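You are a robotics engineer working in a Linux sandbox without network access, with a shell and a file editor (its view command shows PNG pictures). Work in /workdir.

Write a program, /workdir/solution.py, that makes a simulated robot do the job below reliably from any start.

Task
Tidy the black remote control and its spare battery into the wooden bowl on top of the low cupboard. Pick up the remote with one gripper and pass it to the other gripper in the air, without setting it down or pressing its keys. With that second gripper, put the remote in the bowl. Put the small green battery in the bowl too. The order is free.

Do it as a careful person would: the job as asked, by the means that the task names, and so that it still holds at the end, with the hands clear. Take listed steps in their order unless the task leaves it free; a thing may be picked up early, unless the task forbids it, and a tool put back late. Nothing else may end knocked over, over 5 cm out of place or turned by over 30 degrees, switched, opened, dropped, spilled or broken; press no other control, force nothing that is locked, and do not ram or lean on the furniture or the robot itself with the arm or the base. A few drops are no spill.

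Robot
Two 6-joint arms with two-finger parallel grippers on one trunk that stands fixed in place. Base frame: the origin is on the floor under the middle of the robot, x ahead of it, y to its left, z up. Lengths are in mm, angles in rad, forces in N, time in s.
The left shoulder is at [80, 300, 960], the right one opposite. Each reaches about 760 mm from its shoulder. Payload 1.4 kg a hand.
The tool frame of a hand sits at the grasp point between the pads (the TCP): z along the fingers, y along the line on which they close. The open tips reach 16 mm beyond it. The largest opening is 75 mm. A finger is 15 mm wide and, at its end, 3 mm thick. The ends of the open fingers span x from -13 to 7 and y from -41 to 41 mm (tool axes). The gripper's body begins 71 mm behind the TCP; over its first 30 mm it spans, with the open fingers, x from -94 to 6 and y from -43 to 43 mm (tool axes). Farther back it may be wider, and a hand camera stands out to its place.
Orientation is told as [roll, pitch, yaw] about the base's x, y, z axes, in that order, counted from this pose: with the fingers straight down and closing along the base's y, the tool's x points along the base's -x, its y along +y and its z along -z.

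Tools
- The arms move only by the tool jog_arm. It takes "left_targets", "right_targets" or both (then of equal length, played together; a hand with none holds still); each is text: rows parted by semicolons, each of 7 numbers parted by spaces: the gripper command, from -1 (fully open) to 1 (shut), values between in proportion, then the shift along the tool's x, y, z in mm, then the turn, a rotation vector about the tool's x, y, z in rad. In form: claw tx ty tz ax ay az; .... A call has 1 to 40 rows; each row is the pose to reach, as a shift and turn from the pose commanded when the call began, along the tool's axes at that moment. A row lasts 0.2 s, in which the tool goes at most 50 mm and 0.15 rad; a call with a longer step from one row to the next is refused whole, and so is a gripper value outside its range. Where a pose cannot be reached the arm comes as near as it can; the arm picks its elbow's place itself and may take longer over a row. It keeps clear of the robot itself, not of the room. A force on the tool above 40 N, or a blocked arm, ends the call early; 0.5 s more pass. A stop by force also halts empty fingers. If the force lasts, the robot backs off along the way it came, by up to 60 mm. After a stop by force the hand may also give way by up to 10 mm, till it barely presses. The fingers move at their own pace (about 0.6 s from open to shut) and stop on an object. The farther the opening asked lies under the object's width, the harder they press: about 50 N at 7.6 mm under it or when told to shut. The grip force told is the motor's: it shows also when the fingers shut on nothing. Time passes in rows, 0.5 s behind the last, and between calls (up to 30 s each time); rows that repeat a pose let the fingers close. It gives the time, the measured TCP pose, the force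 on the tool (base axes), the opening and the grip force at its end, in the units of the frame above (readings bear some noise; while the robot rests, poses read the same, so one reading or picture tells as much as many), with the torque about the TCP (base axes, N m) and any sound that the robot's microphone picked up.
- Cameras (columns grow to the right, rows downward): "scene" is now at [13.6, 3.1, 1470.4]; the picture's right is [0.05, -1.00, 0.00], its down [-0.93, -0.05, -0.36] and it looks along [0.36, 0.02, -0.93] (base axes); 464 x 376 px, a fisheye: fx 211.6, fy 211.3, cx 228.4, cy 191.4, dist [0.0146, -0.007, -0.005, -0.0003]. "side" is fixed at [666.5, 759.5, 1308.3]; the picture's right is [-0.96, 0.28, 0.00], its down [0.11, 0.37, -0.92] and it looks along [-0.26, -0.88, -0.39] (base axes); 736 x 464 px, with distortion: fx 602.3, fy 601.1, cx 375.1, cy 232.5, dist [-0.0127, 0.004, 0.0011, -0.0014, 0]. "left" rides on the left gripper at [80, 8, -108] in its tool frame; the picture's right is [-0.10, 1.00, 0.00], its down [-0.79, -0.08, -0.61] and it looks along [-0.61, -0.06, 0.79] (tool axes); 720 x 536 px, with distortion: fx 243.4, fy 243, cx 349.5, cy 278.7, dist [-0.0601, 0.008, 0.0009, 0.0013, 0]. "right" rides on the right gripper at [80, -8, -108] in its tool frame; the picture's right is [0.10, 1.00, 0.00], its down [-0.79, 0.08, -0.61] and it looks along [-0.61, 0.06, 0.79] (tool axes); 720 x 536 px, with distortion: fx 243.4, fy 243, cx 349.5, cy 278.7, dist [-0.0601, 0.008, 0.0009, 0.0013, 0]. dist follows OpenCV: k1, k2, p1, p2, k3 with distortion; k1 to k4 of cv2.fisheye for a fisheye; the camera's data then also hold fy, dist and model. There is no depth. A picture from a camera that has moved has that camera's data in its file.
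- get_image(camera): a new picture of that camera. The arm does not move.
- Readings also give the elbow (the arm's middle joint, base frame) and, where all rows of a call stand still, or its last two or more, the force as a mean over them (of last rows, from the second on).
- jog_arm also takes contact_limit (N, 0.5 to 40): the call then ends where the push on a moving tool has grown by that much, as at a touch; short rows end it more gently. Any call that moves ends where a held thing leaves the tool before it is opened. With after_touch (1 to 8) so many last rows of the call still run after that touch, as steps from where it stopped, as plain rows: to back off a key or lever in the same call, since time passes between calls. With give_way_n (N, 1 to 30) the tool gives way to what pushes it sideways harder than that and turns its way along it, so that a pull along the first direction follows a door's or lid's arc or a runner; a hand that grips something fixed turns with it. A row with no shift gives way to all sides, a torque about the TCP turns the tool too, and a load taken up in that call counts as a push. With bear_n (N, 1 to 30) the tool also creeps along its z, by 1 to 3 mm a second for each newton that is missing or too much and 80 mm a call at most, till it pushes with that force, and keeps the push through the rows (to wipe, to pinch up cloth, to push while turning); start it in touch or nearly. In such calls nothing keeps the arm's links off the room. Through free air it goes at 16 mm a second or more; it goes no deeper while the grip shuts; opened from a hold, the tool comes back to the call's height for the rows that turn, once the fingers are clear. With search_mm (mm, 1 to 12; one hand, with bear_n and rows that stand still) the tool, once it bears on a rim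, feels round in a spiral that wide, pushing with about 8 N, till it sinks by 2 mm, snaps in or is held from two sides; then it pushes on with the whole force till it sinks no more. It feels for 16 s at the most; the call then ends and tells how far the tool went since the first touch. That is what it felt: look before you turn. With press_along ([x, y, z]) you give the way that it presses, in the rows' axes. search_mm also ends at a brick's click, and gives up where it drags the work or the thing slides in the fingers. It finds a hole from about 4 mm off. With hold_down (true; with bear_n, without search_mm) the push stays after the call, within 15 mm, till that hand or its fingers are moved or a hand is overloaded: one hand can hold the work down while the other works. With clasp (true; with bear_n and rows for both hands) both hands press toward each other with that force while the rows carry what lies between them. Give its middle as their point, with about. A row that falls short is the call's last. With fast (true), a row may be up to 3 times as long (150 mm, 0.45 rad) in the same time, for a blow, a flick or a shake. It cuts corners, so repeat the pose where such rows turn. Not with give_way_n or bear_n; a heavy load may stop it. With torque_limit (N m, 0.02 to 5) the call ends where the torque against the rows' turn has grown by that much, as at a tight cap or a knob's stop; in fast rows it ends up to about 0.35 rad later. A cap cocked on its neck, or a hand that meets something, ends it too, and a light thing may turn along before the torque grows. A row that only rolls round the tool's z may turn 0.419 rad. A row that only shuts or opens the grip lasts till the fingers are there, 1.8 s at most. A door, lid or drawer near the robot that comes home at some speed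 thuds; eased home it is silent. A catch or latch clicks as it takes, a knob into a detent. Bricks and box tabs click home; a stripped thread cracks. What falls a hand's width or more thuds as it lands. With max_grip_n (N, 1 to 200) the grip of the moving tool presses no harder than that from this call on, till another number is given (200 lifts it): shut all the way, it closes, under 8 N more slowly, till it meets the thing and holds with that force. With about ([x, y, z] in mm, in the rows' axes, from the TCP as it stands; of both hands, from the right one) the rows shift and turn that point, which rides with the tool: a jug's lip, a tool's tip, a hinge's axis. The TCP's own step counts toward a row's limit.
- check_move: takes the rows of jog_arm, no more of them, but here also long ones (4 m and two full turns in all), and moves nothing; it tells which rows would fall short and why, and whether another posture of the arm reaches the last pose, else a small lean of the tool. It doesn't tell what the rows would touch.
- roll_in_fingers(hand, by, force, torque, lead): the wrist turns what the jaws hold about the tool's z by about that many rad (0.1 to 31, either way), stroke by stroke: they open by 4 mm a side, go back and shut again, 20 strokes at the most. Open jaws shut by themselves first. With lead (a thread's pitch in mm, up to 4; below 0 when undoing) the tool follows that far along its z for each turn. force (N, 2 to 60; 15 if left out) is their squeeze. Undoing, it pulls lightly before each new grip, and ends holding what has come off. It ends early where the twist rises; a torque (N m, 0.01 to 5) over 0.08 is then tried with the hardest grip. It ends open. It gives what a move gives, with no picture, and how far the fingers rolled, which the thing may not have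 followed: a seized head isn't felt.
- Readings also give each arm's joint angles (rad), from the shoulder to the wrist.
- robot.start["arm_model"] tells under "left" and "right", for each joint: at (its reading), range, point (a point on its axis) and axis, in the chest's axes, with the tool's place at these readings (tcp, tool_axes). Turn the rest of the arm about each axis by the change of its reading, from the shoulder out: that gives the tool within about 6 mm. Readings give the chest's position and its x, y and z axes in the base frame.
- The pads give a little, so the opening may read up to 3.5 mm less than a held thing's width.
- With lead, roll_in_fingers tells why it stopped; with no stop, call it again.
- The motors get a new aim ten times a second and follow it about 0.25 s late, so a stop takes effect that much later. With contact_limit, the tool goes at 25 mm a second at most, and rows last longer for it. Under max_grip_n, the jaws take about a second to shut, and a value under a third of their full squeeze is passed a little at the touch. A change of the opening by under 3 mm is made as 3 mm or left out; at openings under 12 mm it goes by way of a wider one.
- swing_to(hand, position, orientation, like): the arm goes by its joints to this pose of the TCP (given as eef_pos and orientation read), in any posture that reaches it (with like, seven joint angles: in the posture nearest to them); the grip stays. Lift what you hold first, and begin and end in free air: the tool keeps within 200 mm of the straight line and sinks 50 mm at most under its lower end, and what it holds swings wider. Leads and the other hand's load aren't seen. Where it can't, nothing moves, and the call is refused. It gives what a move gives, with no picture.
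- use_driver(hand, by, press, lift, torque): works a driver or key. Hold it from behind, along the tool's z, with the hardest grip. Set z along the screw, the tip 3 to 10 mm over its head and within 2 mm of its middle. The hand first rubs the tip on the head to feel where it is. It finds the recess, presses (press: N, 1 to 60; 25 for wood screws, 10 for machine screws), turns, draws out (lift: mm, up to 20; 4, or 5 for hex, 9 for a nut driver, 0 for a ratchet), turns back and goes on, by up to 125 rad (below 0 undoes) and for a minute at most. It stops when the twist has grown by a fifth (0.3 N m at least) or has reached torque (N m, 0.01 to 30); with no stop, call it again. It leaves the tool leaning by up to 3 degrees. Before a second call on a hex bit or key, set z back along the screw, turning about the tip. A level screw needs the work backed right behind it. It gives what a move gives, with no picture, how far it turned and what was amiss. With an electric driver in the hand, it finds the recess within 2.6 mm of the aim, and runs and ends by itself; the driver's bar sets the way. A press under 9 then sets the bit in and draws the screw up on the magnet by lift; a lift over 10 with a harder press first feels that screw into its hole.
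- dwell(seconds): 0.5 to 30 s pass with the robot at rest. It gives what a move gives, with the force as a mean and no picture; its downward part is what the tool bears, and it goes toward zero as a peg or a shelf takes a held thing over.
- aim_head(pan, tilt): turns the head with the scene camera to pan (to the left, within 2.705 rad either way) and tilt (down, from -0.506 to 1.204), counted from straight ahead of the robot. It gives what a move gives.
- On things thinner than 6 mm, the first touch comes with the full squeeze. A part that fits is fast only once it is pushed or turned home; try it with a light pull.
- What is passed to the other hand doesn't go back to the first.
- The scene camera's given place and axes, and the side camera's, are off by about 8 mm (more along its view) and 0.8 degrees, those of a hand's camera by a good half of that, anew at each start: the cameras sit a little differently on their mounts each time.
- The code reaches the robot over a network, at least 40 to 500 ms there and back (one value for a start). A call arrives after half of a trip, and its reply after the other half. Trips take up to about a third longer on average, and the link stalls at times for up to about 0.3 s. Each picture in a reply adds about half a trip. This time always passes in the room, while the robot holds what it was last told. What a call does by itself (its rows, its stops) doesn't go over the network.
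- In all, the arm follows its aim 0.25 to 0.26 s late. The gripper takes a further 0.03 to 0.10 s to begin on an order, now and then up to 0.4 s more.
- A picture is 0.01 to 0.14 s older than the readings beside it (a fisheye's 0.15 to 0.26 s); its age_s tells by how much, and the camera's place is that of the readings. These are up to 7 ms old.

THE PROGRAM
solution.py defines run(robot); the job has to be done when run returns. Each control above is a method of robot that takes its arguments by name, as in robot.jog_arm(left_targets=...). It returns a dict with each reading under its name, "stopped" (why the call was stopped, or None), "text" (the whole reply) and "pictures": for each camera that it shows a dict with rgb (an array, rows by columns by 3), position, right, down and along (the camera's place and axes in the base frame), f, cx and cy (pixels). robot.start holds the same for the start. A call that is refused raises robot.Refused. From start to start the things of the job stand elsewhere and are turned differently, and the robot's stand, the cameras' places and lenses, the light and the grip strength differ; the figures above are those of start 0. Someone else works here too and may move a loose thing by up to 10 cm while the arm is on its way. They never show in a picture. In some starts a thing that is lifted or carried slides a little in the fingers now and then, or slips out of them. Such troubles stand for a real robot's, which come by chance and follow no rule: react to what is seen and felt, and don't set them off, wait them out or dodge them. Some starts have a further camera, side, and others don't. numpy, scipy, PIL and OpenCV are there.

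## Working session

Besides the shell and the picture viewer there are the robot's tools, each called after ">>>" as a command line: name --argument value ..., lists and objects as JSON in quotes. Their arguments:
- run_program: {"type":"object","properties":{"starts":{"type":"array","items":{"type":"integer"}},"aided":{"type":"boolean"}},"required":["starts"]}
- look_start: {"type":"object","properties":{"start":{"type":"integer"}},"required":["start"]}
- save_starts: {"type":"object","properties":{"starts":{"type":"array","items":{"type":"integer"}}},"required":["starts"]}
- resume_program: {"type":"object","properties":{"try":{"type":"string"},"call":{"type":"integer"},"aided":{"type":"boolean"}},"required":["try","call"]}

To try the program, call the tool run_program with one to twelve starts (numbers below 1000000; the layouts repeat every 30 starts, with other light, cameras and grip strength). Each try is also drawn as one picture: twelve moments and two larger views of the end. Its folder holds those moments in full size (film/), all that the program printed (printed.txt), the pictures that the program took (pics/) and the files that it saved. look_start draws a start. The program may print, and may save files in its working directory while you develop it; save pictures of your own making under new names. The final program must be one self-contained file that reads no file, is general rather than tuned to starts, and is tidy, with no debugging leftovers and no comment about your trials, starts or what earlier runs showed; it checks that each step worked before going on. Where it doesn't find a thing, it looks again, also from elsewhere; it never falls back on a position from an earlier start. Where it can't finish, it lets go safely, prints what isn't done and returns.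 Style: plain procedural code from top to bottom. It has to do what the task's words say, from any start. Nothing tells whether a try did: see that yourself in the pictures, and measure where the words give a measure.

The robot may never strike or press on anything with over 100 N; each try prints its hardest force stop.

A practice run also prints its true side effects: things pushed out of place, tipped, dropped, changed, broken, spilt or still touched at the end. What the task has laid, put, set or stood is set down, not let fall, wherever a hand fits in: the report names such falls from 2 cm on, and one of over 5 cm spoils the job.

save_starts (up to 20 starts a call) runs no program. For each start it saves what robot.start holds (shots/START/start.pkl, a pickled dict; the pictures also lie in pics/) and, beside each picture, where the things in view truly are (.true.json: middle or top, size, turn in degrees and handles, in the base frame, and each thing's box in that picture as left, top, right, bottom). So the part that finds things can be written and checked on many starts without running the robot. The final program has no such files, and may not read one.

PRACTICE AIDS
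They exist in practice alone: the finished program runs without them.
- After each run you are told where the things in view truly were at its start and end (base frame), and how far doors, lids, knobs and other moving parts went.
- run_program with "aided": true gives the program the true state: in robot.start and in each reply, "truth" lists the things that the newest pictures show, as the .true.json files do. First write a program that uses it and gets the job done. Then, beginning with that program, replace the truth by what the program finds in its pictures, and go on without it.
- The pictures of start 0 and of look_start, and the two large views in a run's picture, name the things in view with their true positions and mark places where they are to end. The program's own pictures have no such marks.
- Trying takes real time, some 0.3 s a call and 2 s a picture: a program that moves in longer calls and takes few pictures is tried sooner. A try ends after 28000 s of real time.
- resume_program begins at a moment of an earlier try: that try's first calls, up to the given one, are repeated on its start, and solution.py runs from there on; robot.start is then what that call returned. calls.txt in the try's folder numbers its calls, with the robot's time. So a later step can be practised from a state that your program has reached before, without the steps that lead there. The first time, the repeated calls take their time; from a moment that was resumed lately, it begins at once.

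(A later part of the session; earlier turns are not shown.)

>>> run_program --starts '[1000,1001,1002,1003,1004,1005,1006,1007,1008,1009]' --aided false

```text
start 1000: the program ran to its end; ended at 190 s after 115 calls; force stops 0; side effects: none; picture: runs/021_start1000/film.png
truly, at the start (base frame, mm): remote control middle [658.0, -201.0, 809.0], turned 2.0 degrees; wooden salad bowl middle [588.0, 142.0, 855.0], turned 29.0 degrees; rechargeable battery middle [667.0, -55.0, 807.0], turned 8.0 degrees; remote control volume down key middle [659.0, -237.0, 820.0], slid to -0.0 (shut 0.0, open 2.0); left games cupboard drawer middle [543.0, 375.0, 671.0], slid to 0.0 (shut 0.0, open 300.0); remote control volume up key middle [658.0, -203.0, 820.0], slid to -0.0 (shut 0.0, open 2.0); remote control channel key middle [657.0, -169.0, 820.0], slid to -0.0 (shut 0.0, open 2.0); slate coaster middle [683.0, 376.0, 809.0], turned -93.0 degrees; remote control power key middle [656.0, -135.0, 820.0], slid to -0.0 (shut 0.0, open 2.0); slate coaster middle [682.0, 379.0, 803.0], turned -90.0 degrees; right games cupboard drawer middle [543.0, -75.0, 671.0], slid to 0.0 (shut 0.0, open 300.0)
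truly, at the end (base frame, mm): remote control middle [588.0, 147.0, 882.0], turned 29.0 degrees; wooden salad bowl middle [588.0, 142.0, 855.0], turned 29.0 degrees; rechargeable battery middle [567.0, 136.0, 815.0], turned 148.0 degrees; remote control power key middle [554.0, 201.0, 902.0], slid to -0.0 (shut 0.0, open 2.0); remote control channel key middle [571.0, 172.0, 897.0], slid to -0.0 (shut 0.0, open 2.0); remote control volume up key middle [588.0, 143.0, 893.0], slid to -0.0 (shut 0.0, open 2.0); left games cupboard drawer middle [543.0, 375.0, 671.0], slid to 0.0 (shut 0.0, open 300.0); slate coaster middle [683.0, 376.0, 809.0], turned -93.0 degrees; remote control volume down key middle [606.0, 114.0, 888.0], slid to -0.0 (shut 0.0, open 2.0)
truly, parts that move: remote control volume down key slides from 0 (shut) to 2 (open) mm: -0 at the start, -0 to -0 on the way, -0 at the end; left games cupboard drawer slides from 0 (shut) to 300 (open) mm: 0 at the start, 0 to 0 on the way, 0 at the end; remote control volume up key slides from 0 (shut) to 2 (open) mm: -0 at the start, -0 to -0 on the way, -0 at the end; remote control channel key slides from 0 (shut) to 2 (open) mm: -0 at the start, -0 to -0 on the way, -0 at the end; remote control power key slides from 0 (shut) to 2 (open) mm: -0 at the start, -0 to -0 on the way, -0 at the end; right games cupboard drawer slides from 0 (shut) to 300 (open) mm: 0 at the start, 0 to 0 on the way, 0 at the end; lounge blind slat 29 turns from -75 (shut) to 75 (open) degrees: -22 at the start, -22 to -22 on the way, -22 at the end; lounge blind slat 28 turns from -75 (shut) to 75 (open) degrees: -22 at the start, -22 to -22 on the way, -22 at the end
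The remote is in the bowl.
The battery is in the bowl.

start 1001: the program ran to its end; ended at 116 s after 73 calls; force stops 0; side effects: none; picture: runs/021_start1001/film.png
truly, at the start (base frame, mm): remote control middle [545.0, -290.0, 809.0], turned 140.0 degrees; wooden salad bowl middle [452.0, 263.0, 855.0], turned 180.0 degrees; rechargeable battery middle [542.0, 102.0, 807.0], turned 139.0 degrees; remote control power key middle [502.0, -340.0, 820.0], slid to -0.0 (shut 0.0, open 2.0); remote control channel key middle [524.0, -314.0, 820.0], slid to -0.0 (shut 0.0, open 2.0); left games cupboard drawer middle [493.0, 325.0, 671.0], slid to 0.0 (shut 0.0, open 300.0); remote control volume up key middle [546.0, -288.0, 820.0], slid to -0.0 (shut 0.0, open 2.0); slate coaster middle [580.0, 398.0, 809.0], turned -93.0 degrees; slate coaster middle [579.0, 401.0, 803.0], turned -90.0 degrees; remote control volume down key middle [568.0, -263.0, 820.0], slid to -0.0 (shut 0.0, open 2.0); film disc middle [632.0, 511.0, 801.0], turned -180.0 degrees
truly, at the end (base frame, mm): remote control middle [449.0, 262.0, 883.0], turned -14.0 degrees; wooden salad bowl middle [452.0, 263.0, 855.0], turned 180.0 degrees; rechargeable battery middle [440.0, 268.0, 815.0], turned -157.0 degrees; remote control power key middle [465.0, 327.0, 892.0], slid to -0.0 (shut 0.0, open 2.0); remote control channel key middle [457.0, 294.0, 894.0], slid to -0.0 (shut 0.0, open 2.0); remote control volume up key middle [449.0, 261.0, 895.0], slid to -0.0 (shut 0.0, open 2.0); remote control volume down key middle [441.0, 228.0, 896.0], slid to -0.0 (shut 0.0, open 2.0); slate coaster middle [580.0, 398.0, 809.0], turned -93.0 degrees; slate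 coaster middle [579.0, 401.0, 803.0], turned -90.0 degrees; left games cupboard drawer middle [493.0, 325.0, 671.0], slid to 0.0 (shut 0.0, open 300.0); film disc middle [632.0, 511.0, 801.0], turned -180.0 degrees
truly, parts that move: remote control power key slides from 0 (shut) to 2 (open) mm: -0 at the start, -0 to -0 on the way, -0 at the end; remote control channel key slides from 0 (shut) to 2 (open) mm: -0 at the start, -0 to -0 on the way, -0 at the end; left games cupboard drawer slides from 0 (shut) to 300 (open) mm: 0 at the start, 0 to 0 on the way, 0 at the end; remote control volume up key slides from 0 (shut) to 2 (open) mm: -0 at the start, -0 to -0 on the way, -0 at the end; remote control volume down key slides from 0 (shut) to 2 (open) mm: -0 at the start, -0 to -0 on the way, -0 at the end; right games cupboard drawer slides from 0 (shut) to 300 (open) mm: 0 at the start, 0 to 0 on the way, 0 at the end; lounge blind slat 29 turns from -75 (shut) to 75 (open) degrees: -22 at the start, -22 to -22 on the way, -22 at the end; lounge blind slat 28 turns from -75 (shut) to 75 (open) degrees: -22 at the start, -22 to -22 on the way, -22 at the end
The remote is in the bowl.
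The battery is in the bowl.

start 1002: the program ran to its end; ended at 116 s after 72 calls; force stops 0; side effects: none; picture: runs/021_start1002/film.png
truly, at the start (base frame, mm): remote control middle [567.0, -178.0, 809.0], turned 151.0 degrees; wooden salad bowl middle [505.0, 187.0, 855.0], turned 180.0 degrees; rechargeable battery middle [415.0, 40.0, 807.0], turned 139.0 degrees; remote control power key middle [535.0, -236.0, 820.0], slid to -0.0 (shut 0.0, open 2.0); remote control channel key middle [552.0, -206.0, 820.0], slid to -0.0 (shut 0.0, open 2.0); remote control volume up key middle [568.0, -176.0, 820.0], slid to -0.0 (shut 0.0, open 2.0); remote control volume down key middle [584.0, -146.0, 820.0], slid to -0.0 (shut 0.0, open 2.0); left games cupboard drawer middle [493.0, 325.0, 671.0], slid to 0.0 (shut 0.0, open 300.0); right games cupboard drawer middle [493.0, -125.0, 671.0], slid to 0.0 (shut 0.0, open 300.0); slate coaster middle [633.0, 322.0, 809.0], turned -93.0 degrees; slate coaster middle [632.0, 325.0, 803.0], turned -90.0 degrees; film disc middle [685.0, 435.0, 801.0], turned -180.0 degrees
truly, at the end (base frame, mm): remote control middle [498.0, 190.0, 883.0], turned -94.0 degrees; wooden salad bowl middle [505.0, 187.0, 855.0], turned 180.0 degrees; rechargeable battery middle [505.0, 192.0, 815.0], turned -159.0 degrees; remote control volume down key middle [466.0, 191.0, 903.0], slid to -0.0 (shut 0.0, open 2.0); remote control volume up key middle [499.0, 190.0, 894.0], slid to -0.0 (shut 0.0, open 2.0); remote control channel key middle [532.0, 188.0, 886.0], slid to -0.0 (shut 0.0, open 2.0); remote control power key middle [565.0, 186.0, 877.0], slid to -0.0 (shut 0.0, open 2.0); left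 games cupboard drawer middle [493.0, 325.0, 671.0], slid to 0.0 (shut 0.0, open 300.0); slate coaster middle [633.0, 322.0, 809.0], turned -93.0 degrees; slate coaster middle [632.0, 325.0, 803.0], turned -90.0 degrees; film disc middle [685.0, 435.0, 801.0], turned -180.0 degrees
truly, parts that move: remote control power key slides from 0 (shut) to 2 (open) mm: -0 at the start, -0 to -0 on the way, -0 at the end; remote control channel key slides from 0 (shut) to 2 (open) mm: -0 at the start, -0 to -0 on the way, -0 at the end; remote control volume up key slides from 0 (shut) to 2 (open) mm: -0 at the start, -0 to -0 on the way, -0 at the end; remote control volume down key slides from 0 (shut) to 2 (open) mm: -0 at the start, -0 to -0 on the way, -0 at the end; left games cupboard drawer slides from 0 (shut) to 300 (open) mm: 0 at the start, 0 to 0 on the way, 0 at the end; right games cupboard drawer slides from 0 (shut) to 300 (open) mm: 0 at the start, 0 to 0 on the way, 0 at the end; lounge blind slat 29 turns from -75 (shut) to 75 (open) degrees: -22 at the start, -22 to -22 on the way, -22 at the end; lounge blind slat 28 turns from -75 (shut) to 75 (open) degrees: -22 at the start, -22 to -22 on the way, -22 at the end
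The remote is in the bowl.
The battery is in the bowl.

start 1003: the program ran to its end; ended at 116 s after 72 calls; force stops 0; side effects: none; picture: runs/021_start1003/film.png
truly, at the start (base frame, mm): remote control middle [543.0, -184.0, 809.0], turned -10.0 degrees; wooden salad bowl middle [443.0, 226.0, 855.0], turned -86.0 degrees; rechargeable battery middle [544.0, 26.0, 807.0], turned -2.0 degrees; remote control volume up key middle [543.0, -186.0, 820.0], slid to -0.0 (shut 0.0, open 2.0); remote control channel key middle [549.0, -153.0, 820.0], slid to -0.0 (shut 0.0, open 2.0); left games cupboard drawer middle [493.0, 325.0, 671.0], slid to 0.0 (shut 0.0, open 300.0); remote control power key middle [555.0, -119.0, 820.0], slid to -0.0 (shut 0.0, open 2.0); slate coaster middle [633.0, 351.0, 809.0], turned -93.0 degrees; slate coaster middle [632.0, 354.0, 803.0], turned -90.0 degrees; right games cupboard drawer middle [493.0, -125.0, 671.0], slid to 0.0 (shut 0.0, open 300.0); film disc middle [685.0, 463.0, 801.0], turned -180.0 degrees
truly, at the end (base frame, mm): remote control middle [445.0, 228.0, 882.0], turned 6.0 degrees; wooden salad bowl middle [444.0, 226.0, 855.0], turned -84.0 degrees; rechargeable battery middle [444.0, 255.0, 815.0], turned -99.0 degrees; remote control power key middle [438.0, 293.0, 898.0], slid to -0.0 (shut 0.0, open 2.0); remote control channel key middle [441.0, 259.0, 896.0], slid to -0.0 (shut 0.0, open 2.0); remote control volume up key middle [445.0, 225.0, 893.0], slid to -0.0 (shut 0.0, open 2.0); remote control volume down key middle [449.0, 192.0, 891.0], slid to -0.0 (shut 0.0, open 2.0); slate coaster middle [633.0, 351.0, 809.0], turned -93.0 degrees; left games cupboard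 drawer middle [493.0, 325.0, 671.0], slid to 0.0 (shut 0.0, open 300.0); slate coaster middle [632.0, 354.0, 803.0], turned -90.0 degrees; film disc middle [685.0, 463.0, 801.0], turned -180.0 degrees
truly, parts that move: remote control volume up key slides from 0 (shut) to 2 (open) mm: -0 at the start, -0 to -0 on the way, -0 at the end; remote control channel key slides from 0 (shut) to 2 (open) mm: -0 at the start, -0 to -0 on the way, -0 at the end; left games cupboard drawer slides from 0 (shut) to 300 (open) mm: 0 at the start, 0 to 0 on the way, 0 at the end; remote control power key slides from 0 (shut) to 2 (open) mm: -0 at the start, -0 to -0 on the way, -0 at the end; right games cupboard drawer slides from 0 (shut) to 300 (open) mm: 0 at the start, 0 to 0 on the way, 0 at the end; remote control volume down key slides from 0 (shut) to 2 (open) mm: -0 at the start, -0 to -0 on the way, -0 at the end; lounge blind slat 29 turns from -75 (shut) to 75 (open) degrees: -22 at the start, -22 to -22 on the way, -22 at the end; lounge blind slat 28 turns from -75 (shut) to 75 (open) degrees: -22 at the start, -22 to -22 on the way, -22 at the end
The remote is in the bowl.
The battery is in the bowl.

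start 1004: the program ran to its end; ended at 112 s after 72 calls; force stops 0; side effects: none; picture: runs/021_start1004/film.png
truly, at the start (base frame, mm): remote control middle [563.0, -216.0, 809.0], turned 2.0 degrees; wooden salad bowl middle [574.0, 171.0, 855.0], turned 67.0 degrees; rechargeable battery middle [352.0, 23.0, 807.0], turned 55.0 degrees; remote control volume down key middle [564.0, -252.0, 820.0], slid to -0.0 (shut 0.0, open 2.0); remote control volume up key middle [563.0, -218.0, 820.0], slid to -0.0 (shut 0.0, open 2.0); remote control channel key middle [562.0, -184.0, 820.0], slid to -0.0 (shut 0.0, open 2.0); left games cupboard drawer middle [443.0, 325.0, 671.0], slid to 0.0 (shut 0.0, open 300.0); remote control power key middle [561.0, -150.0, 820.0], slid to -0.0 (shut 0.0, open 2.0); slate coaster middle [618.0, 398.0, 809.0], turned -93.0 degrees; slate coaster middle [617.0, 401.0, 803.0], turned -90.0 degrees; right games cupboard drawer middle [443.0, -125.0, 671.0], slid to 0.0 (shut 0.0, open 300.0); film disc middle [670.0, 511.0, 801.0], turned -180.0 degrees
truly, at the end (base frame, mm): remote control middle [573.0, 175.0, 883.0], turned 53.0 degrees; wooden salad bowl middle [574.0, 171.0, 855.0], turned 67.0 degrees; rechargeable battery middle [589.0, 182.0, 815.0], turned -16.0 degrees; remote control power key middle [521.0, 213.0, 900.0], slid to -0.0 (shut 0.0, open 2.0); remote control channel key middle [548.0, 193.0, 897.0], slid to -0.0 (shut 0.0, open 2.0); left games cupboard drawer middle [443.0, 325.0, 671.0], slid to 0.0 (shut 0.0, open 300.0); slate coaster middle [618.0, 398.0, 809.0], turned -93.0 degrees; slate coaster middle [617.0, 401.0, 803.0], turned -90.0 degrees; remote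 control volume up key middle [575.0, 173.0, 894.0], slid to -0.0 (shut 0.0, open 2.0); remote control volume down key middle [602.0, 152.0, 890.0], slid to -0.0 (shut 0.0, open 2.0); film disc middle [670.0, 511.0, 801.0], turned -180.0 degrees; right games cupboard drawer middle [443.0, -125.0, 671.0], slid to 0.0 (shut 0.0, open 300.0)
truly, parts that move: remote control volume down key slides from 0 (shut) to 2 (open) mm: -0 at the start, -0 to -0 on the way, -0 at the end; remote control volume up key slides from 0 (shut) to 2 (open) mm: -0 at the start, -0 to -0 on the way, -0 at the end; remote control channel key slides from 0 (shut) to 2 (open) mm: -0 at the start, -0 to -0 on the way, -0 at the end; left games cupboard drawer slides from 0 (shut) to 300 (open) mm: 0 at the start, 0 to 0 on the way, 0 at the end; remote control power key slides from 0 (shut) to 2 (open) mm: -0 at the start, -0 to -0 on the way, -0 at the end; right games cupboard drawer slides from 0 (shut) to 300 (open) mm: 0 at the start, 0 to 0 on the way, 0 at the end; lounge blind slat 29 turns from -75 (shut) to 75 (open) degrees: -22 at the start, -22 to -22 on the way, -22 at the end; lounge blind slat 28 turns from -75 (shut) to 75 (open) degrees: -22 at the start, -22 to -22 on the way, -22 at the end
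The remote is in the bowl.
The battery is in the bowl.

start 1005: the program ran to its end; ended at 147 s after 80 calls; force stops 0; side effects: none; picture: runs/021_start1005/film.png
truly, at the start (base frame, mm): remote control middle [486.0, -204.0, 809.0], turned 15.0 degrees; wooden salad bowl middle [486.0, 170.0, 855.0], turned 168.0 degrees; rechargeable battery middle [433.0, -53.0, 807.0], turned 35.0 degrees; remote control volume down key middle [495.0, -239.0, 820.0], slid to -0.0 (shut 0.0, open 2.0); remote control volume up key middle [487.0, -206.0, 820.0], slid to -0.0 (shut 0.0, open 2.0); remote control channel key middle [478.0, -173.0, 820.0], slid to -0.0 (shut 0.0, open 2.0); remote control power key middle [469.0, -140.0, 820.0], slid to -0.0 (shut 0.0, open 2.0); left games cupboard drawer middle [493.0, 325.0, 671.0], slid to 0.0 (shut 0.0, open 300.0); right games cupboard drawer middle [493.0, -125.0, 671.0], slid to 0.0 (shut 0.0, open 300.0); slate coaster middle [662.0, 398.0, 809.0], turned -93.0 degrees
truly, at the end (base frame, mm): remote control middle [482.0, 171.0, 882.0], turned -82.0 degrees; wooden salad bowl middle [486.0, 170.0, 855.0], turned 168.0 degrees; rechargeable battery middle [475.0, 177.0, 815.0], turned 8.0 degrees; remote control volume down key middle [448.0, 166.0, 899.0], slid to -0.0 (shut 0.0, open 2.0); remote control volume up key middle [482.0, 170.0, 893.0], slid to -0.0 (shut 0.0, open 2.0); remote control channel key middle [515.0, 175.0, 888.0], slid to -0.0 (shut 0.0, open 2.0); remote control power key middle [548.0, 180.0, 883.0], slid to -0.0 (shut 0.0, open 2.0); left games cupboard drawer middle [493.0, 325.0, 671.0], slid to 0.0 (shut 0.0, open 300.0); slate coaster middle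 [662.0, 398.0, 809.0], turned -93.0 degrees; slate coaster middle [661.0, 401.0, 803.0], turned -90.0 degrees
truly, parts that move: remote control volume down key slides from 0 (shut) to 2 (open) mm: -0 at the start, -0 to -0 on the way, -0 at the end; remote control volume up key slides from 0 (shut) to 2 (open) mm: -0 at the start, -0 to -0 on the way, -0 at the end; remote control channel key slides from 0 (shut) to 2 (open) mm: -0 at the start, -0 to -0 on the way, -0 at the end; remote control power key slides from 0 (shut) to 2 (open) mm: -0 at the start, -0 to -0 on the way, -0 at the end; left games cupboard drawer slides from 0 (shut) to 300 (open) mm: 0 at the start, 0 to 0 on the way, 0 at the end; right games cupboard drawer slides from 0 (shut) to 300 (open) mm: 0 at the start, 0 to 0 on the way, 0 at the end; lounge blind slat 29 turns from -75 (shut) to 75 (open) degrees: -22 at the start, -22 to -22 on the way, -22 at the end; lounge blind slat 28 turns from -75 (shut) to 75 (open) degrees: -22 at the start, -22 to -22 on the way, -22 at the end
The remote is in the bowl.
The battery is in the bowl.

start 1006: the program ran to its end; ended at 118 s after 74 calls; force stops 0; side effects: none; picture: runs/021_start1006/film.png
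truly, at the start (base frame, mm): remote control middle [399.0, -132.0, 809.0], turned -155.0 degrees; wooden salad bowl middle [502.0, 199.0, 855.0], turned 173.0 degrees; rechargeable battery middle [532.0, 12.0, 807.0], turned -57.0 degrees; remote control power key middle [426.0, -192.0, 820.0], slid to -0.0 (shut 0.0, open 2.0); remote control channel key middle [412.0, -161.0, 820.0], slid to -0.0 (shut 0.0, open 2.0); remote control volume up key middle [398.0, -130.0, 820.0], slid to -0.0 (shut 0.0, open 2.0); remote control volume down key middle [384.0, -99.0, 820.0], slid to -0.0 (shut 0.0, open 2.0); left games cupboard drawer middle [493.0, 325.0, 671.0], slid to 0.0 (shut 0.0, open 300.0); right games cupboard drawer middle [493.0, -125.0, 671.0], slid to 0.0 (shut 0.0, open 300.0); slate coaster middle [598.0, 398.0, 809.0], turned -93.0 degrees; slate coaster middle [597.0, 401.0, 803.0], turned -90.0 degrees; film disc middle [651.0, 511.0, 801.0], turned -180.0 degrees
truly, at the end (base frame, mm): remote control middle [502.0, 197.0, 883.0], turned -58.0 degrees; wooden salad bowl middle [502.0, 199.0, 855.0], turned 173.0 degrees; rechargeable battery middle [525.0, 214.0, 815.0], turned -148.0 degrees; remote control volume down key middle [472.0, 179.0, 895.0], slid to -0.0 (shut 0.0, open 2.0); remote control volume up key middle [501.0, 197.0, 894.0], slid to -0.0 (shut 0.0, open 2.0); remote control channel key middle [530.0, 215.0, 893.0], slid to -0.0 (shut 0.0, open 2.0); remote control power key middle [558.0, 233.0, 892.0], slid to -0.0 (shut 0.0, open 2.0); slate coaster middle [598.0, 398.0, 809.0], turned -93.0 degrees; slate coaster middle [597.0, 401.0, 803.0], turned -90.0 degrees; left games cupboard drawer middle [493.0, 325.0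, 671.0], slid to 0.0 (shut 0.0, open 300.0); film disc middle [651.0, 511.0, 801.0], turned -180.0 degrees
truly, parts that move: remote control power key slides from 0 (shut) to 2 (open) mm: -0 at the start, -0 to -0 on the way, -0 at the end; remote control channel key slides from 0 (shut) to 2 (open) mm: -0 at the start, -0 to -0 on the way, -0 at the end; remote control volume up key slides from 0 (shut) to 2 (open) mm: -0 at the start, -0 to -0 on the way, -0 at the end; remote control volume down key slides from 0 (shut) to 2 (open) mm: -0 at the start, -0 to -0 on the way, -0 at the end; left games cupboard drawer slides from 0 (shut) to 300 (open) mm: 0 at the start, 0 to 0 on the way, 0 at the end; right games cupboard drawer slides from 0 (shut) to 300 (open) mm: 0 at the start, 0 to 0 on the way, 0 at the end; lounge blind slat 29 turns from -75 (shut) to 75 (open) degrees: -22 at the start, -22 to -22 on the way, -22 at the end; lounge blind slat 28 turns from -75 (shut) to 75 (open) degrees: -22 at the start, -22 to -22 on the way, -22 at the end
The remote is in the bowl.
The battery is in the bowl.

start 1007: the program ran to its end; ended at 956 s after 681 calls; force stops 0; side effects: salad bowl was pushed out of place; remote is still touched; salad bowl was dropped, not set down; picture: runs/021_start1007/film.png
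truly, at the start (base frame, mm): remote control middle [521.0, -279.0, 809.0], turned -166.0 degrees; wooden salad bowl middle [520.0, 211.0, 855.0], turned -89.0 degrees; rechargeable battery middle [497.0, 7.0, 807.0], turned -126.0 degrees; remote control volume up key middle [521.0, -277.0, 820.0], slid to -0.0 (shut 0.0, open 2.0); remote control volume down key middle [513.0, -244.0, 820.0], slid to -0.0 (shut 0.0, open 2.0); remote control channel key middle [529.0, -310.0, 820.0], slid to -0.0 (shut 0.0, open 2.0); remote control power key middle [537.0, -343.0, 820.0], slid to -0.0 (shut 0.0, open 2.0); left games cupboard drawer middle [493.0, 325.0, 671.0], slid to 0.0 (shut 0.0, open 300.0); right games cupboard drawer middle [493.0, -125.0, 671.0], slid to 0.0 (shut 0.0, open 300.0); slate coaster middle [594.0, 398.0, 809.0], turned -93.0 degrees; slate coaster middle [593.0, 401.0, 803.0], turned -90.0 degrees; film disc middle [646.0, 511.0, 801.0], turned -180.0 degrees
truly, at the end (base frame, mm): remote control middle [355.0, 414.0, 981.0], turned 110.0 degrees; wooden salad bowl middle [147.0, 348.0, 55.0], turned -33.0 degrees; rechargeable battery middle [497.0, 7.0, 807.0], turned -126.0 degrees; remote control power key middle [300.0, 394.0, 1013.0], slid to -0.0 (shut 0.0, open 2.0); remote control channel key middle [330.0, 405.0, 1002.0], slid to -0.0 (shut 0.0, open 2.0); remote control volume up key middle [360.0, 416.0, 991.0], slid to -0.0 (shut 0.0, open 2.0); remote control volume down key middle [390.0, 428.0, 979.0], slid to -0.0 (shut 0.0, open 2.0); right games cupboard drawer middle [493.0, -125.0, 671.0], slid to 0.0 (shut 0.0, open 300.0); slate coaster middle [595.0, 398.0, 809.0], turned -93.0 degrees; slate coaster middle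 [593.0, 401.0, 803.0], turned -90.0 degrees; left games cupboard drawer middle [493.0, 325.0, 671.0], slid to -0.0 (shut 0.0, open 300.0); film disc middle [646.0, 511.0, 801.0], turned -180.0 degrees
truly, parts that move: remote control volume up key slides from 0 (shut) to 2 (open) mm: -0 at the start, -0 to -0 on the way, -0 at the end; remote control volume down key slides from 0 (shut) to 2 (open) mm: -0 at the start, -0 to -0 on the way, -0 at the end; remote control channel key slides from 0 (shut) to 2 (open) mm: -0 at the start, -0 to -0 on the way, -0 at the end; remote control power key slides from 0 (shut) to 2 (open) mm: -0 at the start, -0 to -0 on the way, -0 at the end; left games cupboard drawer slides from 0 (shut) to 300 (open) mm: 0 at the start, 0 to 0 on the way, -0 at the end; right games cupboard drawer slides from 0 (shut) to 300 (open) mm: 0 at the start, 0 to 0 on the way, 0 at the end; lounge blind slat 28 turns from -75 (shut) to 75 (open) degrees: -22 at the start, -22 to -22 on the way, -22 at the end; lounge blind slat 27 turns from -75 (shut) to 75 (open) degrees: -22 at the start, -22 to -22 on the way, -22 at the end
Setback: the battery is not where it was
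Setback: the battery is out of reach
Setback: the battery is out of reach
Setback: the battery is out of reach
Setback: the battery is out of reach
Setback: the battery is out of reach
Setback: the battery is out of reach
Setback: the battery is out of reach
Setback: the battery is out of reach
Setback: the battery is out of reach
Setback: the bowl is not where it was
Setback: cannot find the bowl
Setback: the bowl is not where it was
Setback: cannot find the bowl
Setback: cannot find the bowl
Setback: cannot find the bowl
Setback: cannot find the bowl
Setback: cannot find the bowl
Setback: cannot find the bowl
Setback: cannot find the bowl
Setback: cannot find the bowl and the bowl
Setback: cannot find the bowl and the bowl
Setback: cannot find the bowl and the bowl
Not done: the remote is not in the bowl.
Not done: the battery is not in the bowl.

start 1008: the program ran to its end; ended at 133 s after 73 calls; force stops 0; side effects: remote control was let fall 3 cm into its place; picture: runs/021_start1008/film.png
truly, at the start (base frame, mm): remote control middle [495.0, -276.0, 809.0], turned 27.0 degrees; wooden salad bowl middle [551.0, 134.0, 855.0], turned 83.0 degrees; rechargeable battery middle [428.0, -45.0, 807.0], turned -118.0 degrees; remote control channel key middle [480.0, -248.0, 820.0], slid to -0.0 (shut 0.0, open 2.0); remote control volume up key middle [496.0, -278.0, 820.0], slid to -0.0 (shut 0.0, open 2.0); remote control volume down key middle [512.0, -308.0, 820.0], slid to -0.0 (shut 0.0, open 2.0); left games cupboard drawer middle [493.0, 325.0, 671.0], slid to 0.0 (shut 0.0, open 300.0); slate coaster middle [633.0, 333.0, 809.0], turned -93.0 degrees; slate coaster middle [632.0, 336.0, 803.0], turned -90.0 degrees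; right games cupboard drawer middle [493.0, -125.0, 671.0], slid to 0.0 (shut 0.0, open 300.0); film disc middle [685.0, 445.0, 801.0], turned -180.0 degrees
truly, at the end (base frame, mm): remote control middle [577.0, 151.0, 870.0], turned -58.0 degrees; wooden salad bowl middle [551.0, 134.0, 855.0], turned 83.0 degrees; rechargeable battery middle [558.0, 141.0, 815.0], turned -171.0 degrees; left games cupboard drawer middle [493.0, 325.0, 671.0], slid to 0.0 (shut 0.0, open 300.0); slate coaster middle [633.0, 333.0, 809.0], turned -93.0 degrees; remote control volume up key middle [570.0, 147.0, 877.0], slid to -0.0 (shut 0.0, open 2.0); slate coaster middle [632.0, 336.0, 803.0], turned -90.0 degrees; remote control volume down key middle [547.0, 133.0, 857.0], slid to -0.0 (shut 0.0, open 2.0); remote control channel key middle [593.0, 161.0, 898.0], slid to -0.0 (shut 0.0, open 2.0); remote control power key middle [616.0, 176.0, 919.0], slid to -0.0 (shut 0.0, open 2.0); film disc middle [685.0, 445.0, 801.0], turned -180.0 degrees
truly, parts that move: remote control channel key slides from 0 (shut) to 2 (open) mm: -0 at the start, -0 to -0 on the way, -0 at the end; remote control volume up key slides from 0 (shut) to 2 (open) mm: -0 at the start, -0 to -0 on the way, -0 at the end; remote control volume down key slides from 0 (shut) to 2 (open) mm: -0 at the start, -0 to -0 on the way, -0 at the end; left games cupboard drawer slides from 0 (shut) to 300 (open) mm: 0 at the start, 0 to 0 on the way, 0 at the end; right games cupboard drawer slides from 0 (shut) to 300 (open) mm: 0 at the start, 0 to 0 on the way, 0 at the end; remote control power key slides from 0 (shut) to 2 (open) mm: -0 at the start, -0 to -0 on the way, -0 at the end; lounge blind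 slat 29 turns from -75 (shut) to 75 (open) degrees: -22 at the start, -22 to -22 on the way, -22 at the end; lounge blind slat 28 turns from -75 (shut) to 75 (open) degrees: -22 at the start, -22 to -22 on the way, -22 at the end
The remote is in the bowl.
The battery is in the bowl.

start 1009: the program ran to its end; ended at 159 s after 94 calls; force stops 0; side effects: none; picture: runs/021_start1009/film.png
truly, at the start (base frame, mm): remote control middle [462.0, -203.0, 809.0], turned -29.0 degrees; wooden salad bowl middle [465.0, 142.0, 855.0], turned -44.0 degrees; rechargeable battery middle [563.0, -68.0, 807.0], turned 100.0 degrees; remote control volume down key middle [445.0, -235.0, 820.0], slid to -0.0 (shut 0.0, open 2.0); remote control volume up key middle [461.0, -205.0, 820.0], slid to -0.0 (shut 0.0, open 2.0); remote control channel key middle [477.0, -175.0, 820.0], slid to -0.0 (shut 0.0, open 2.0); remote control power key middle [493.0, -145.0, 820.0], slid to -0.0 (shut 0.0, open 2.0); left games cupboard drawer middle [493.0, 325.0, 671.0], slid to 0.0 (shut 0.0, open 300.0); right games cupboard drawer middle [493.0, -125.0, 671.0], slid to 0.0 (shut 0.0, open 300.0); slate coaster middle [579.0, 398.0, 809.0], turned -93.0 degrees; slate coaster middle [578.0, 401.0, 803.0], turned -90.0 degrees; film disc middle [631.0, 511.0, 801.0], turned -180.0 degrees
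truly, at the end (base frame, mm): remote control middle [521.0, 76.0, 883.0], turned 119.0 degrees; wooden salad bowl middle [523.0, 77.0, 855.0], turned -45.0 degrees; rechargeable battery middle [505.0, 68.0, 815.0], turned 72.0 degrees; slate coaster middle [579.0, 398.0, 809.0], turned -93.0 degrees; slate coaster middle [578.0, 401.0, 803.0], turned -90.0 degrees; left games cupboard drawer middle [493.0, 325.0, 671.0], slid to 0.0 (shut 0.0, open 300.0); film disc middle [631.0, 511.0, 801.0], turned -180.0 degrees; remote control channel key middle [495.0, 60.0, 897.0], slid to -0.0 (shut 0.0, open 2.0); remote control power key middle [465.0, 44.0, 900.0], slid to -0.0 (shut 0.0, open 2.0); remote control volume up key middle [524.0, 77.0, 894.0], slid to -0.0 (shut 0.0, open 2.0); remote control volume down key middle [554.0, 94.0, 891.0], slid to -0.0 (shut 0.0, open 2.0)
truly, parts that move: remote control volume down key slides from 0 (shut) to 2 (open) mm: -0 at the start, -0 to -0 on the way, -0 at the end; remote control volume up key slides from 0 (shut) to 2 (open) mm: -0 at the start, -0 to -0 on the way, -0 at the end; remote control channel key slides from 0 (shut) to 2 (open) mm: -0 at the start, -0 to -0 on the way, -0 at the end; remote control power key slides from 0 (shut) to 2 (open) mm: -0 at the start, -0 to -0 on the way, -0 at the end; left games cupboard drawer slides from 0 (shut) to 300 (open) mm: 0 at the start, 0 to 0 on the way, 0 at the end; right games cupboard drawer slides from 0 (shut) to 300 (open) mm: 0 at the start, 0 to 0 on the way, 0 at the end; lounge blind slat 29 turns from -75 (shut) to 75 (open) degrees: -22 at the start, -22 to -22 on the way, -22 at the end; lounge blind slat 28 turns from -75 (shut) to 75 (open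) degrees: -22 at the start, -22 to -22 on the way, -22 at the end
The remote is in the bowl.
The battery is in the bowl.
```

View /workdir/runs/021_start1007/film.png

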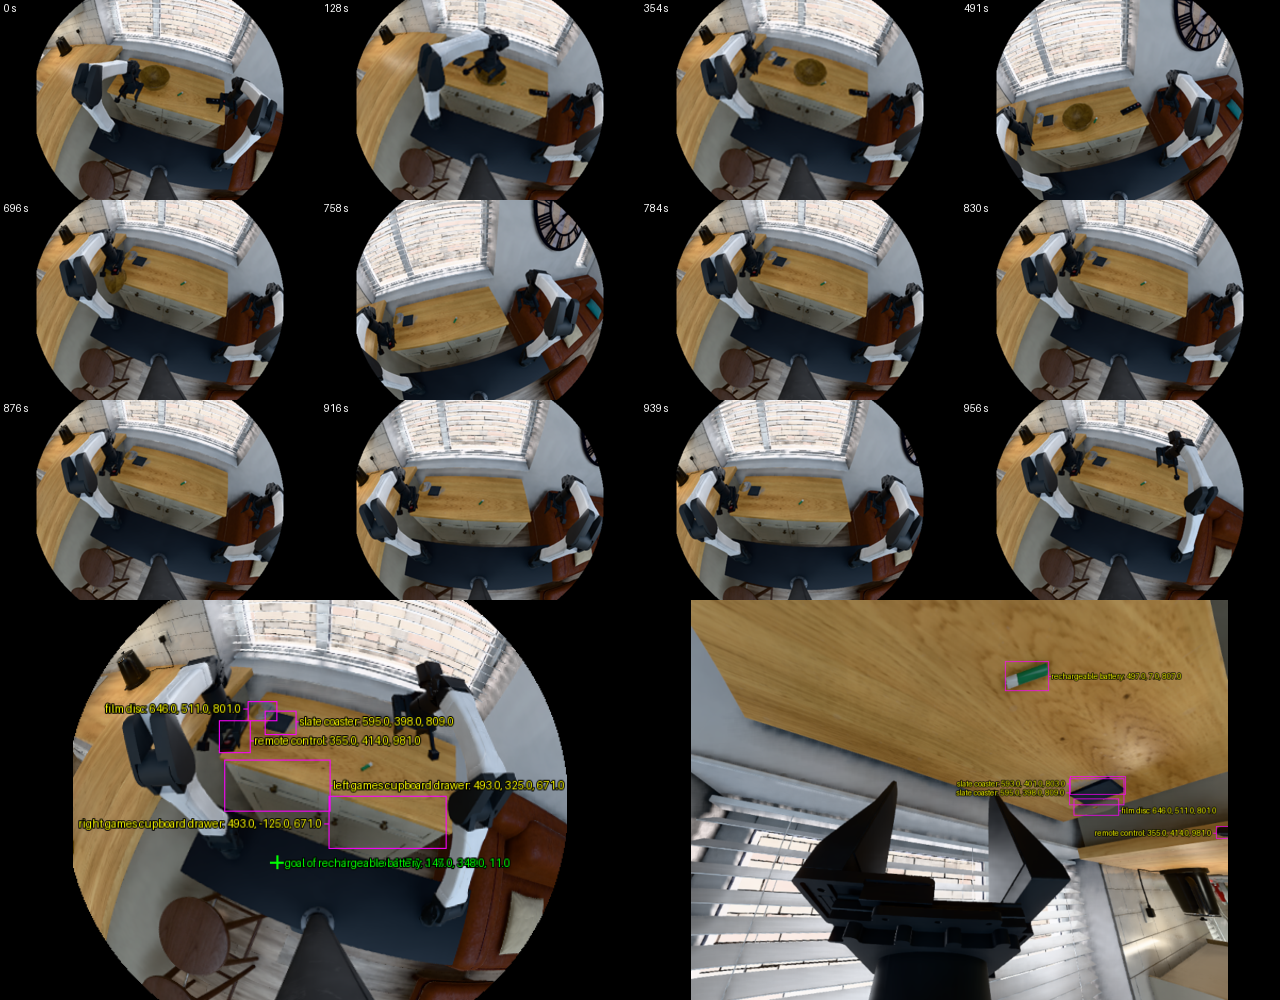

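```bash
cd /workdir; ls runs/021_start1007/pics | head -40 | tr '\n' ' '; echo; head -60 runs/021_start1007/calls.txt | cut -c1-110
```

```text
000_left.json 000_left.png 000_right.json 000_right.png 000_scene.json 000_scene.png 000_side.json 000_side.png 011_scene.json 011_scene.png 015_left.json 015_left.png 019_left.json 019_left.png 026_scene.json 026_scene.png 029_scene.json 029_scene.png 032_scene.json 032_scene.png 035_left.json 035_left.png 039_left.json 039_left.png 043_left.json 043_left.png 046_left.json 046_left.png 050_left.json 050_left.png 055_right.json 055_right.png 059_right.json 059_right.png 062_right.json 062_right.png 068_left.json 068_left.png 078_scene.json 078_scene.png 
1 2.5 s jog_arm
2 4.3 s jog_arm
3 5.2 s swing_to
4 6.6 s jog_arm
5 7.5 s swing_to
6 9.1 s jog_arm
7 10.4 s aim_head
8 11.5 s dwell
9 11.6 s get_image
10 14.2 s jog_arm
11 17.4 s jog_arm
12 17.5 s get_image
13 20.8 s jog_arm
14 22.6 s jog_arm
15 22.6 s get_image
16 25.4 s jog_arm
17 26.3 s jog_arm
18 30.5 s jog_arm
19 31.6 s aim_head
20 32.9 s dwell
21 33.0 s get_image
22 35.9 s aim_head
23 37.0 s dwell
24 37.1 s get_image
25 39.6 s aim_head
26 40.8 s dwell
27 40.9 s get_image
28 42.8 s jog_arm
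29 45.7 s jog_arm
30 45.8 s get_image
31 47.3 s jog_arm
32 49.5 s jog_arm
33 49.7 s get_image
34 51.4 s jog_arm
35 53.6 s jog_arm
36 53.8 s get_image
37 55.7 s jog_arm
38 58.0 s jog_arm
39 58.1 s get_image
40 59.8 s jog_arm
41 61.6 s jog_arm
42 61.8 s get_image
43 65.4 s jog_arm
44 66.3 s jog_arm
45 67.9 s jog_arm
46 68.0 s get_image
47 69.7 s jog_arm
48 71.8 s jog_arm
49 72.0 s get_image
50 73.6 s jog_arm
51 75.7 s jog_arm
52 75.8 s get_image
53 81.2 s jog_arm
54 82.2 s jog_arm
55 86.3 s jog_arm
56 86.4 s get_image
57 89.3 s jog_arm
58 91.1 s jog_arm
59 92.0 s jog_arm
60 92.8 s jog_arm
```

```bash
cd /workdir; wc -l src/*.py; cat runs/021_start1007/printed.txt | cut -c1-200; ls runs/021_start1007 runs/021_start1007/film; cut -c1-170 runs/021_start1007/calls.txt | head -150
```

```text
  253 src/1_model.py
  166 src/2_motion.py
  260 src/3_vision.py
  199 src/4_plan.py
  367 src/5_task.py
 1245 total
Setback: the battery is not where it was
Setback: the battery is out of reach
Setback: the battery is out of reach
Setback: the battery is out of reach
Setback: the battery is out of reach
Setback: the battery is out of reach
Setback: the battery is out of reach
Setback: the battery is out of reach
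Setback: the battery is out of reach
Setback: the battery is out of reach
Setback: the bowl is not where it was
Setback: cannot find the bowl
Setback: the bowl is not where it was
Setback: cannot find the bowl
Setback: cannot find the bowl
Setback: cannot find the bowl
Setback: cannot find the bowl
Setback: cannot find the bowl
Setback: cannot find the bowl
Setback: cannot find the bowl
Setback: cannot find the bowl and the bowl
Setback: cannot find the bowl and the bowl
Setback: cannot find the bowl and the bowl
Not done: the remote is not in the bowl.
Not done: the battery is not in the bowl.
runs/021_start1007:
calls.txt
film
film.png
pics
printed.txt
solution.py

runs/021_start1007/film:
00_0s.png
01_128s.png
02_354s.png
03_491s.png
04_696s.png
05_758s.png
06_784s.png
07_830s.png
08_876s.png
09_916s.png
10_939s.png
11_956s.png
1 2.5 s jog_arm
2 4.3 s jog_arm
3 5.2 s swing_to
4 6.6 s jog_arm
5 7.5 s swing_to
6 9.1 s jog_arm
7 10.4 s aim_head
8 11.5 s dwell
9 11.6 s get_image
10 14.2 s jog_arm
11 17.4 s jog_arm
12 17.5 s get_image
13 20.8 s jog_arm
14 22.6 s jog_arm
15 22.6 s get_image
16 25.4 s jog_arm
17 26.3 s jog_arm
18 30.5 s jog_arm
19 31.6 s aim_head
20 32.9 s dwell
21 33.0 s get_image
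22 35.9 s aim_head
23 37.0 s dwell
24 37.1 s get_image
25 39.6 s aim_head
26 40.8 s dwell
27 40.9 s get_image
28 42.8 s jog_arm
29 45.7 s jog_arm
30 45.8 s get_image
31 47.3 s jog_arm
32 49.5 s jog_arm
33 49.7 s get_image
34 51.4 s jog_arm
35 53.6 s jog_arm
36 53.8 s get_image
37 55.7 s jog_arm
38 58.0 s jog_arm
39 58.1 s get_image
40 59.8 s jog_arm
41 61.6 s jog_arm
42 61.8 s get_image
43 65.4 s jog_arm
44 66.3 s jog_arm
45 67.9 s jog_arm
46 68.0 s get_image
47 69.7 s jog_arm
48 71.8 s jog_arm
49 72.0 s get_image
50 73.6 s jog_arm
51 75.7 s jog_arm
52 75.8 s get_image
53 81.2 s jog_arm
54 82.2 s jog_arm
55 86.3 s jog_arm
56 86.4 s get_image
57 89.3 s jog_arm
58 91.1 s jog_arm
59 92.0 s jog_arm
60 92.8 s jog_arm
61 96.8 s jog_arm
62 98.1 s aim_head
63 99.2 s dwell
64 99.3 s get_image
65 101.9 s aim_head
66 103.0 s dwell
67 103.2 s get_image
68 105.6 s aim_head
69 106.7 s dwell
70 106.8 s get_image
71 109.1 s jog_arm
72 111.9 s jog_arm
73 112.0 s get_image
74 113.5 s jog_arm
75 115.7 s jog_arm
76 115.8 s get_image
77 117.7 s jog_arm
78 120.1 s jog_arm
79 120.2 s get_image
80 121.8 s jog_arm
81 124.1 s jog_arm
82 124.2 s get_image
83 125.8 s jog_arm
84 127.9 s jog_arm
85 128.0 s get_image
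86 131.6 s jog_arm
87 132.5 s jog_arm
88 134.1 s jog_arm
89 134.2 s get_image
90 135.9 s jog_arm
91 137.9 s jog_arm
92 138.0 s get_image
93 139.7 s jog_arm
94 141.7 s jog_arm
95 141.8 s get_image
96 147.0 s jog_arm
97 147.8 s jog_arm
98 151.8 s jog_arm
99 151.9 s get_image
100 154.7 s jog_arm
101 156.1 s jog_arm
102 157.0 s jog_arm
103 157.8 s jog_arm
104 161.8 s jog_arm
105 163.1 s aim_head
106 164.2 s dwell
107 164.4 s get_image
108 166.9 s aim_head
109 168.0 s dwell
110 168.1 s get_image
111 170.5 s aim_head
112 171.6 s dwell
113 171.7 s get_image
114 173.7 s jog_arm
115 176.5 s jog_arm
116 176.6 s get_image
117 178.0 s jog_arm
118 180.5 s jog_arm
119 180.6 s get_image
120 182.2 s jog_arm
121 184.3 s jog_arm
122 184.5 s get_image
123 186.1 s jog_arm
124 188.6 s jog_arm
125 188.7 s get_image
126 190.3 s jog_arm
127 192.2 s jog_arm
128 192.3 s get_image
129 196.0 s jog_arm
130 196.8 s jog_arm
131 198.6 s jog_arm
132 198.7 s get_image
133 200.4 s jog_arm
134 202.5 s jog_arm
135 202.6 s get_image
136 204.2 s jog_arm
137 206.5 s jog_arm
138 206.6 s get_image
139 211.8 s jog_arm
140 212.6 s jog_arm
141 216.7 s jog_arm
142 216.8 s get_image
143 219.6 s jog_arm
144 220.6 s jog_arm
145 221.4 s jog_arm
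146 222.2 s jog_arm
147 226.3 s jog_arm
148 227.6 s aim_head
149 228.7 s dwell
150 228.8 s get_image
```

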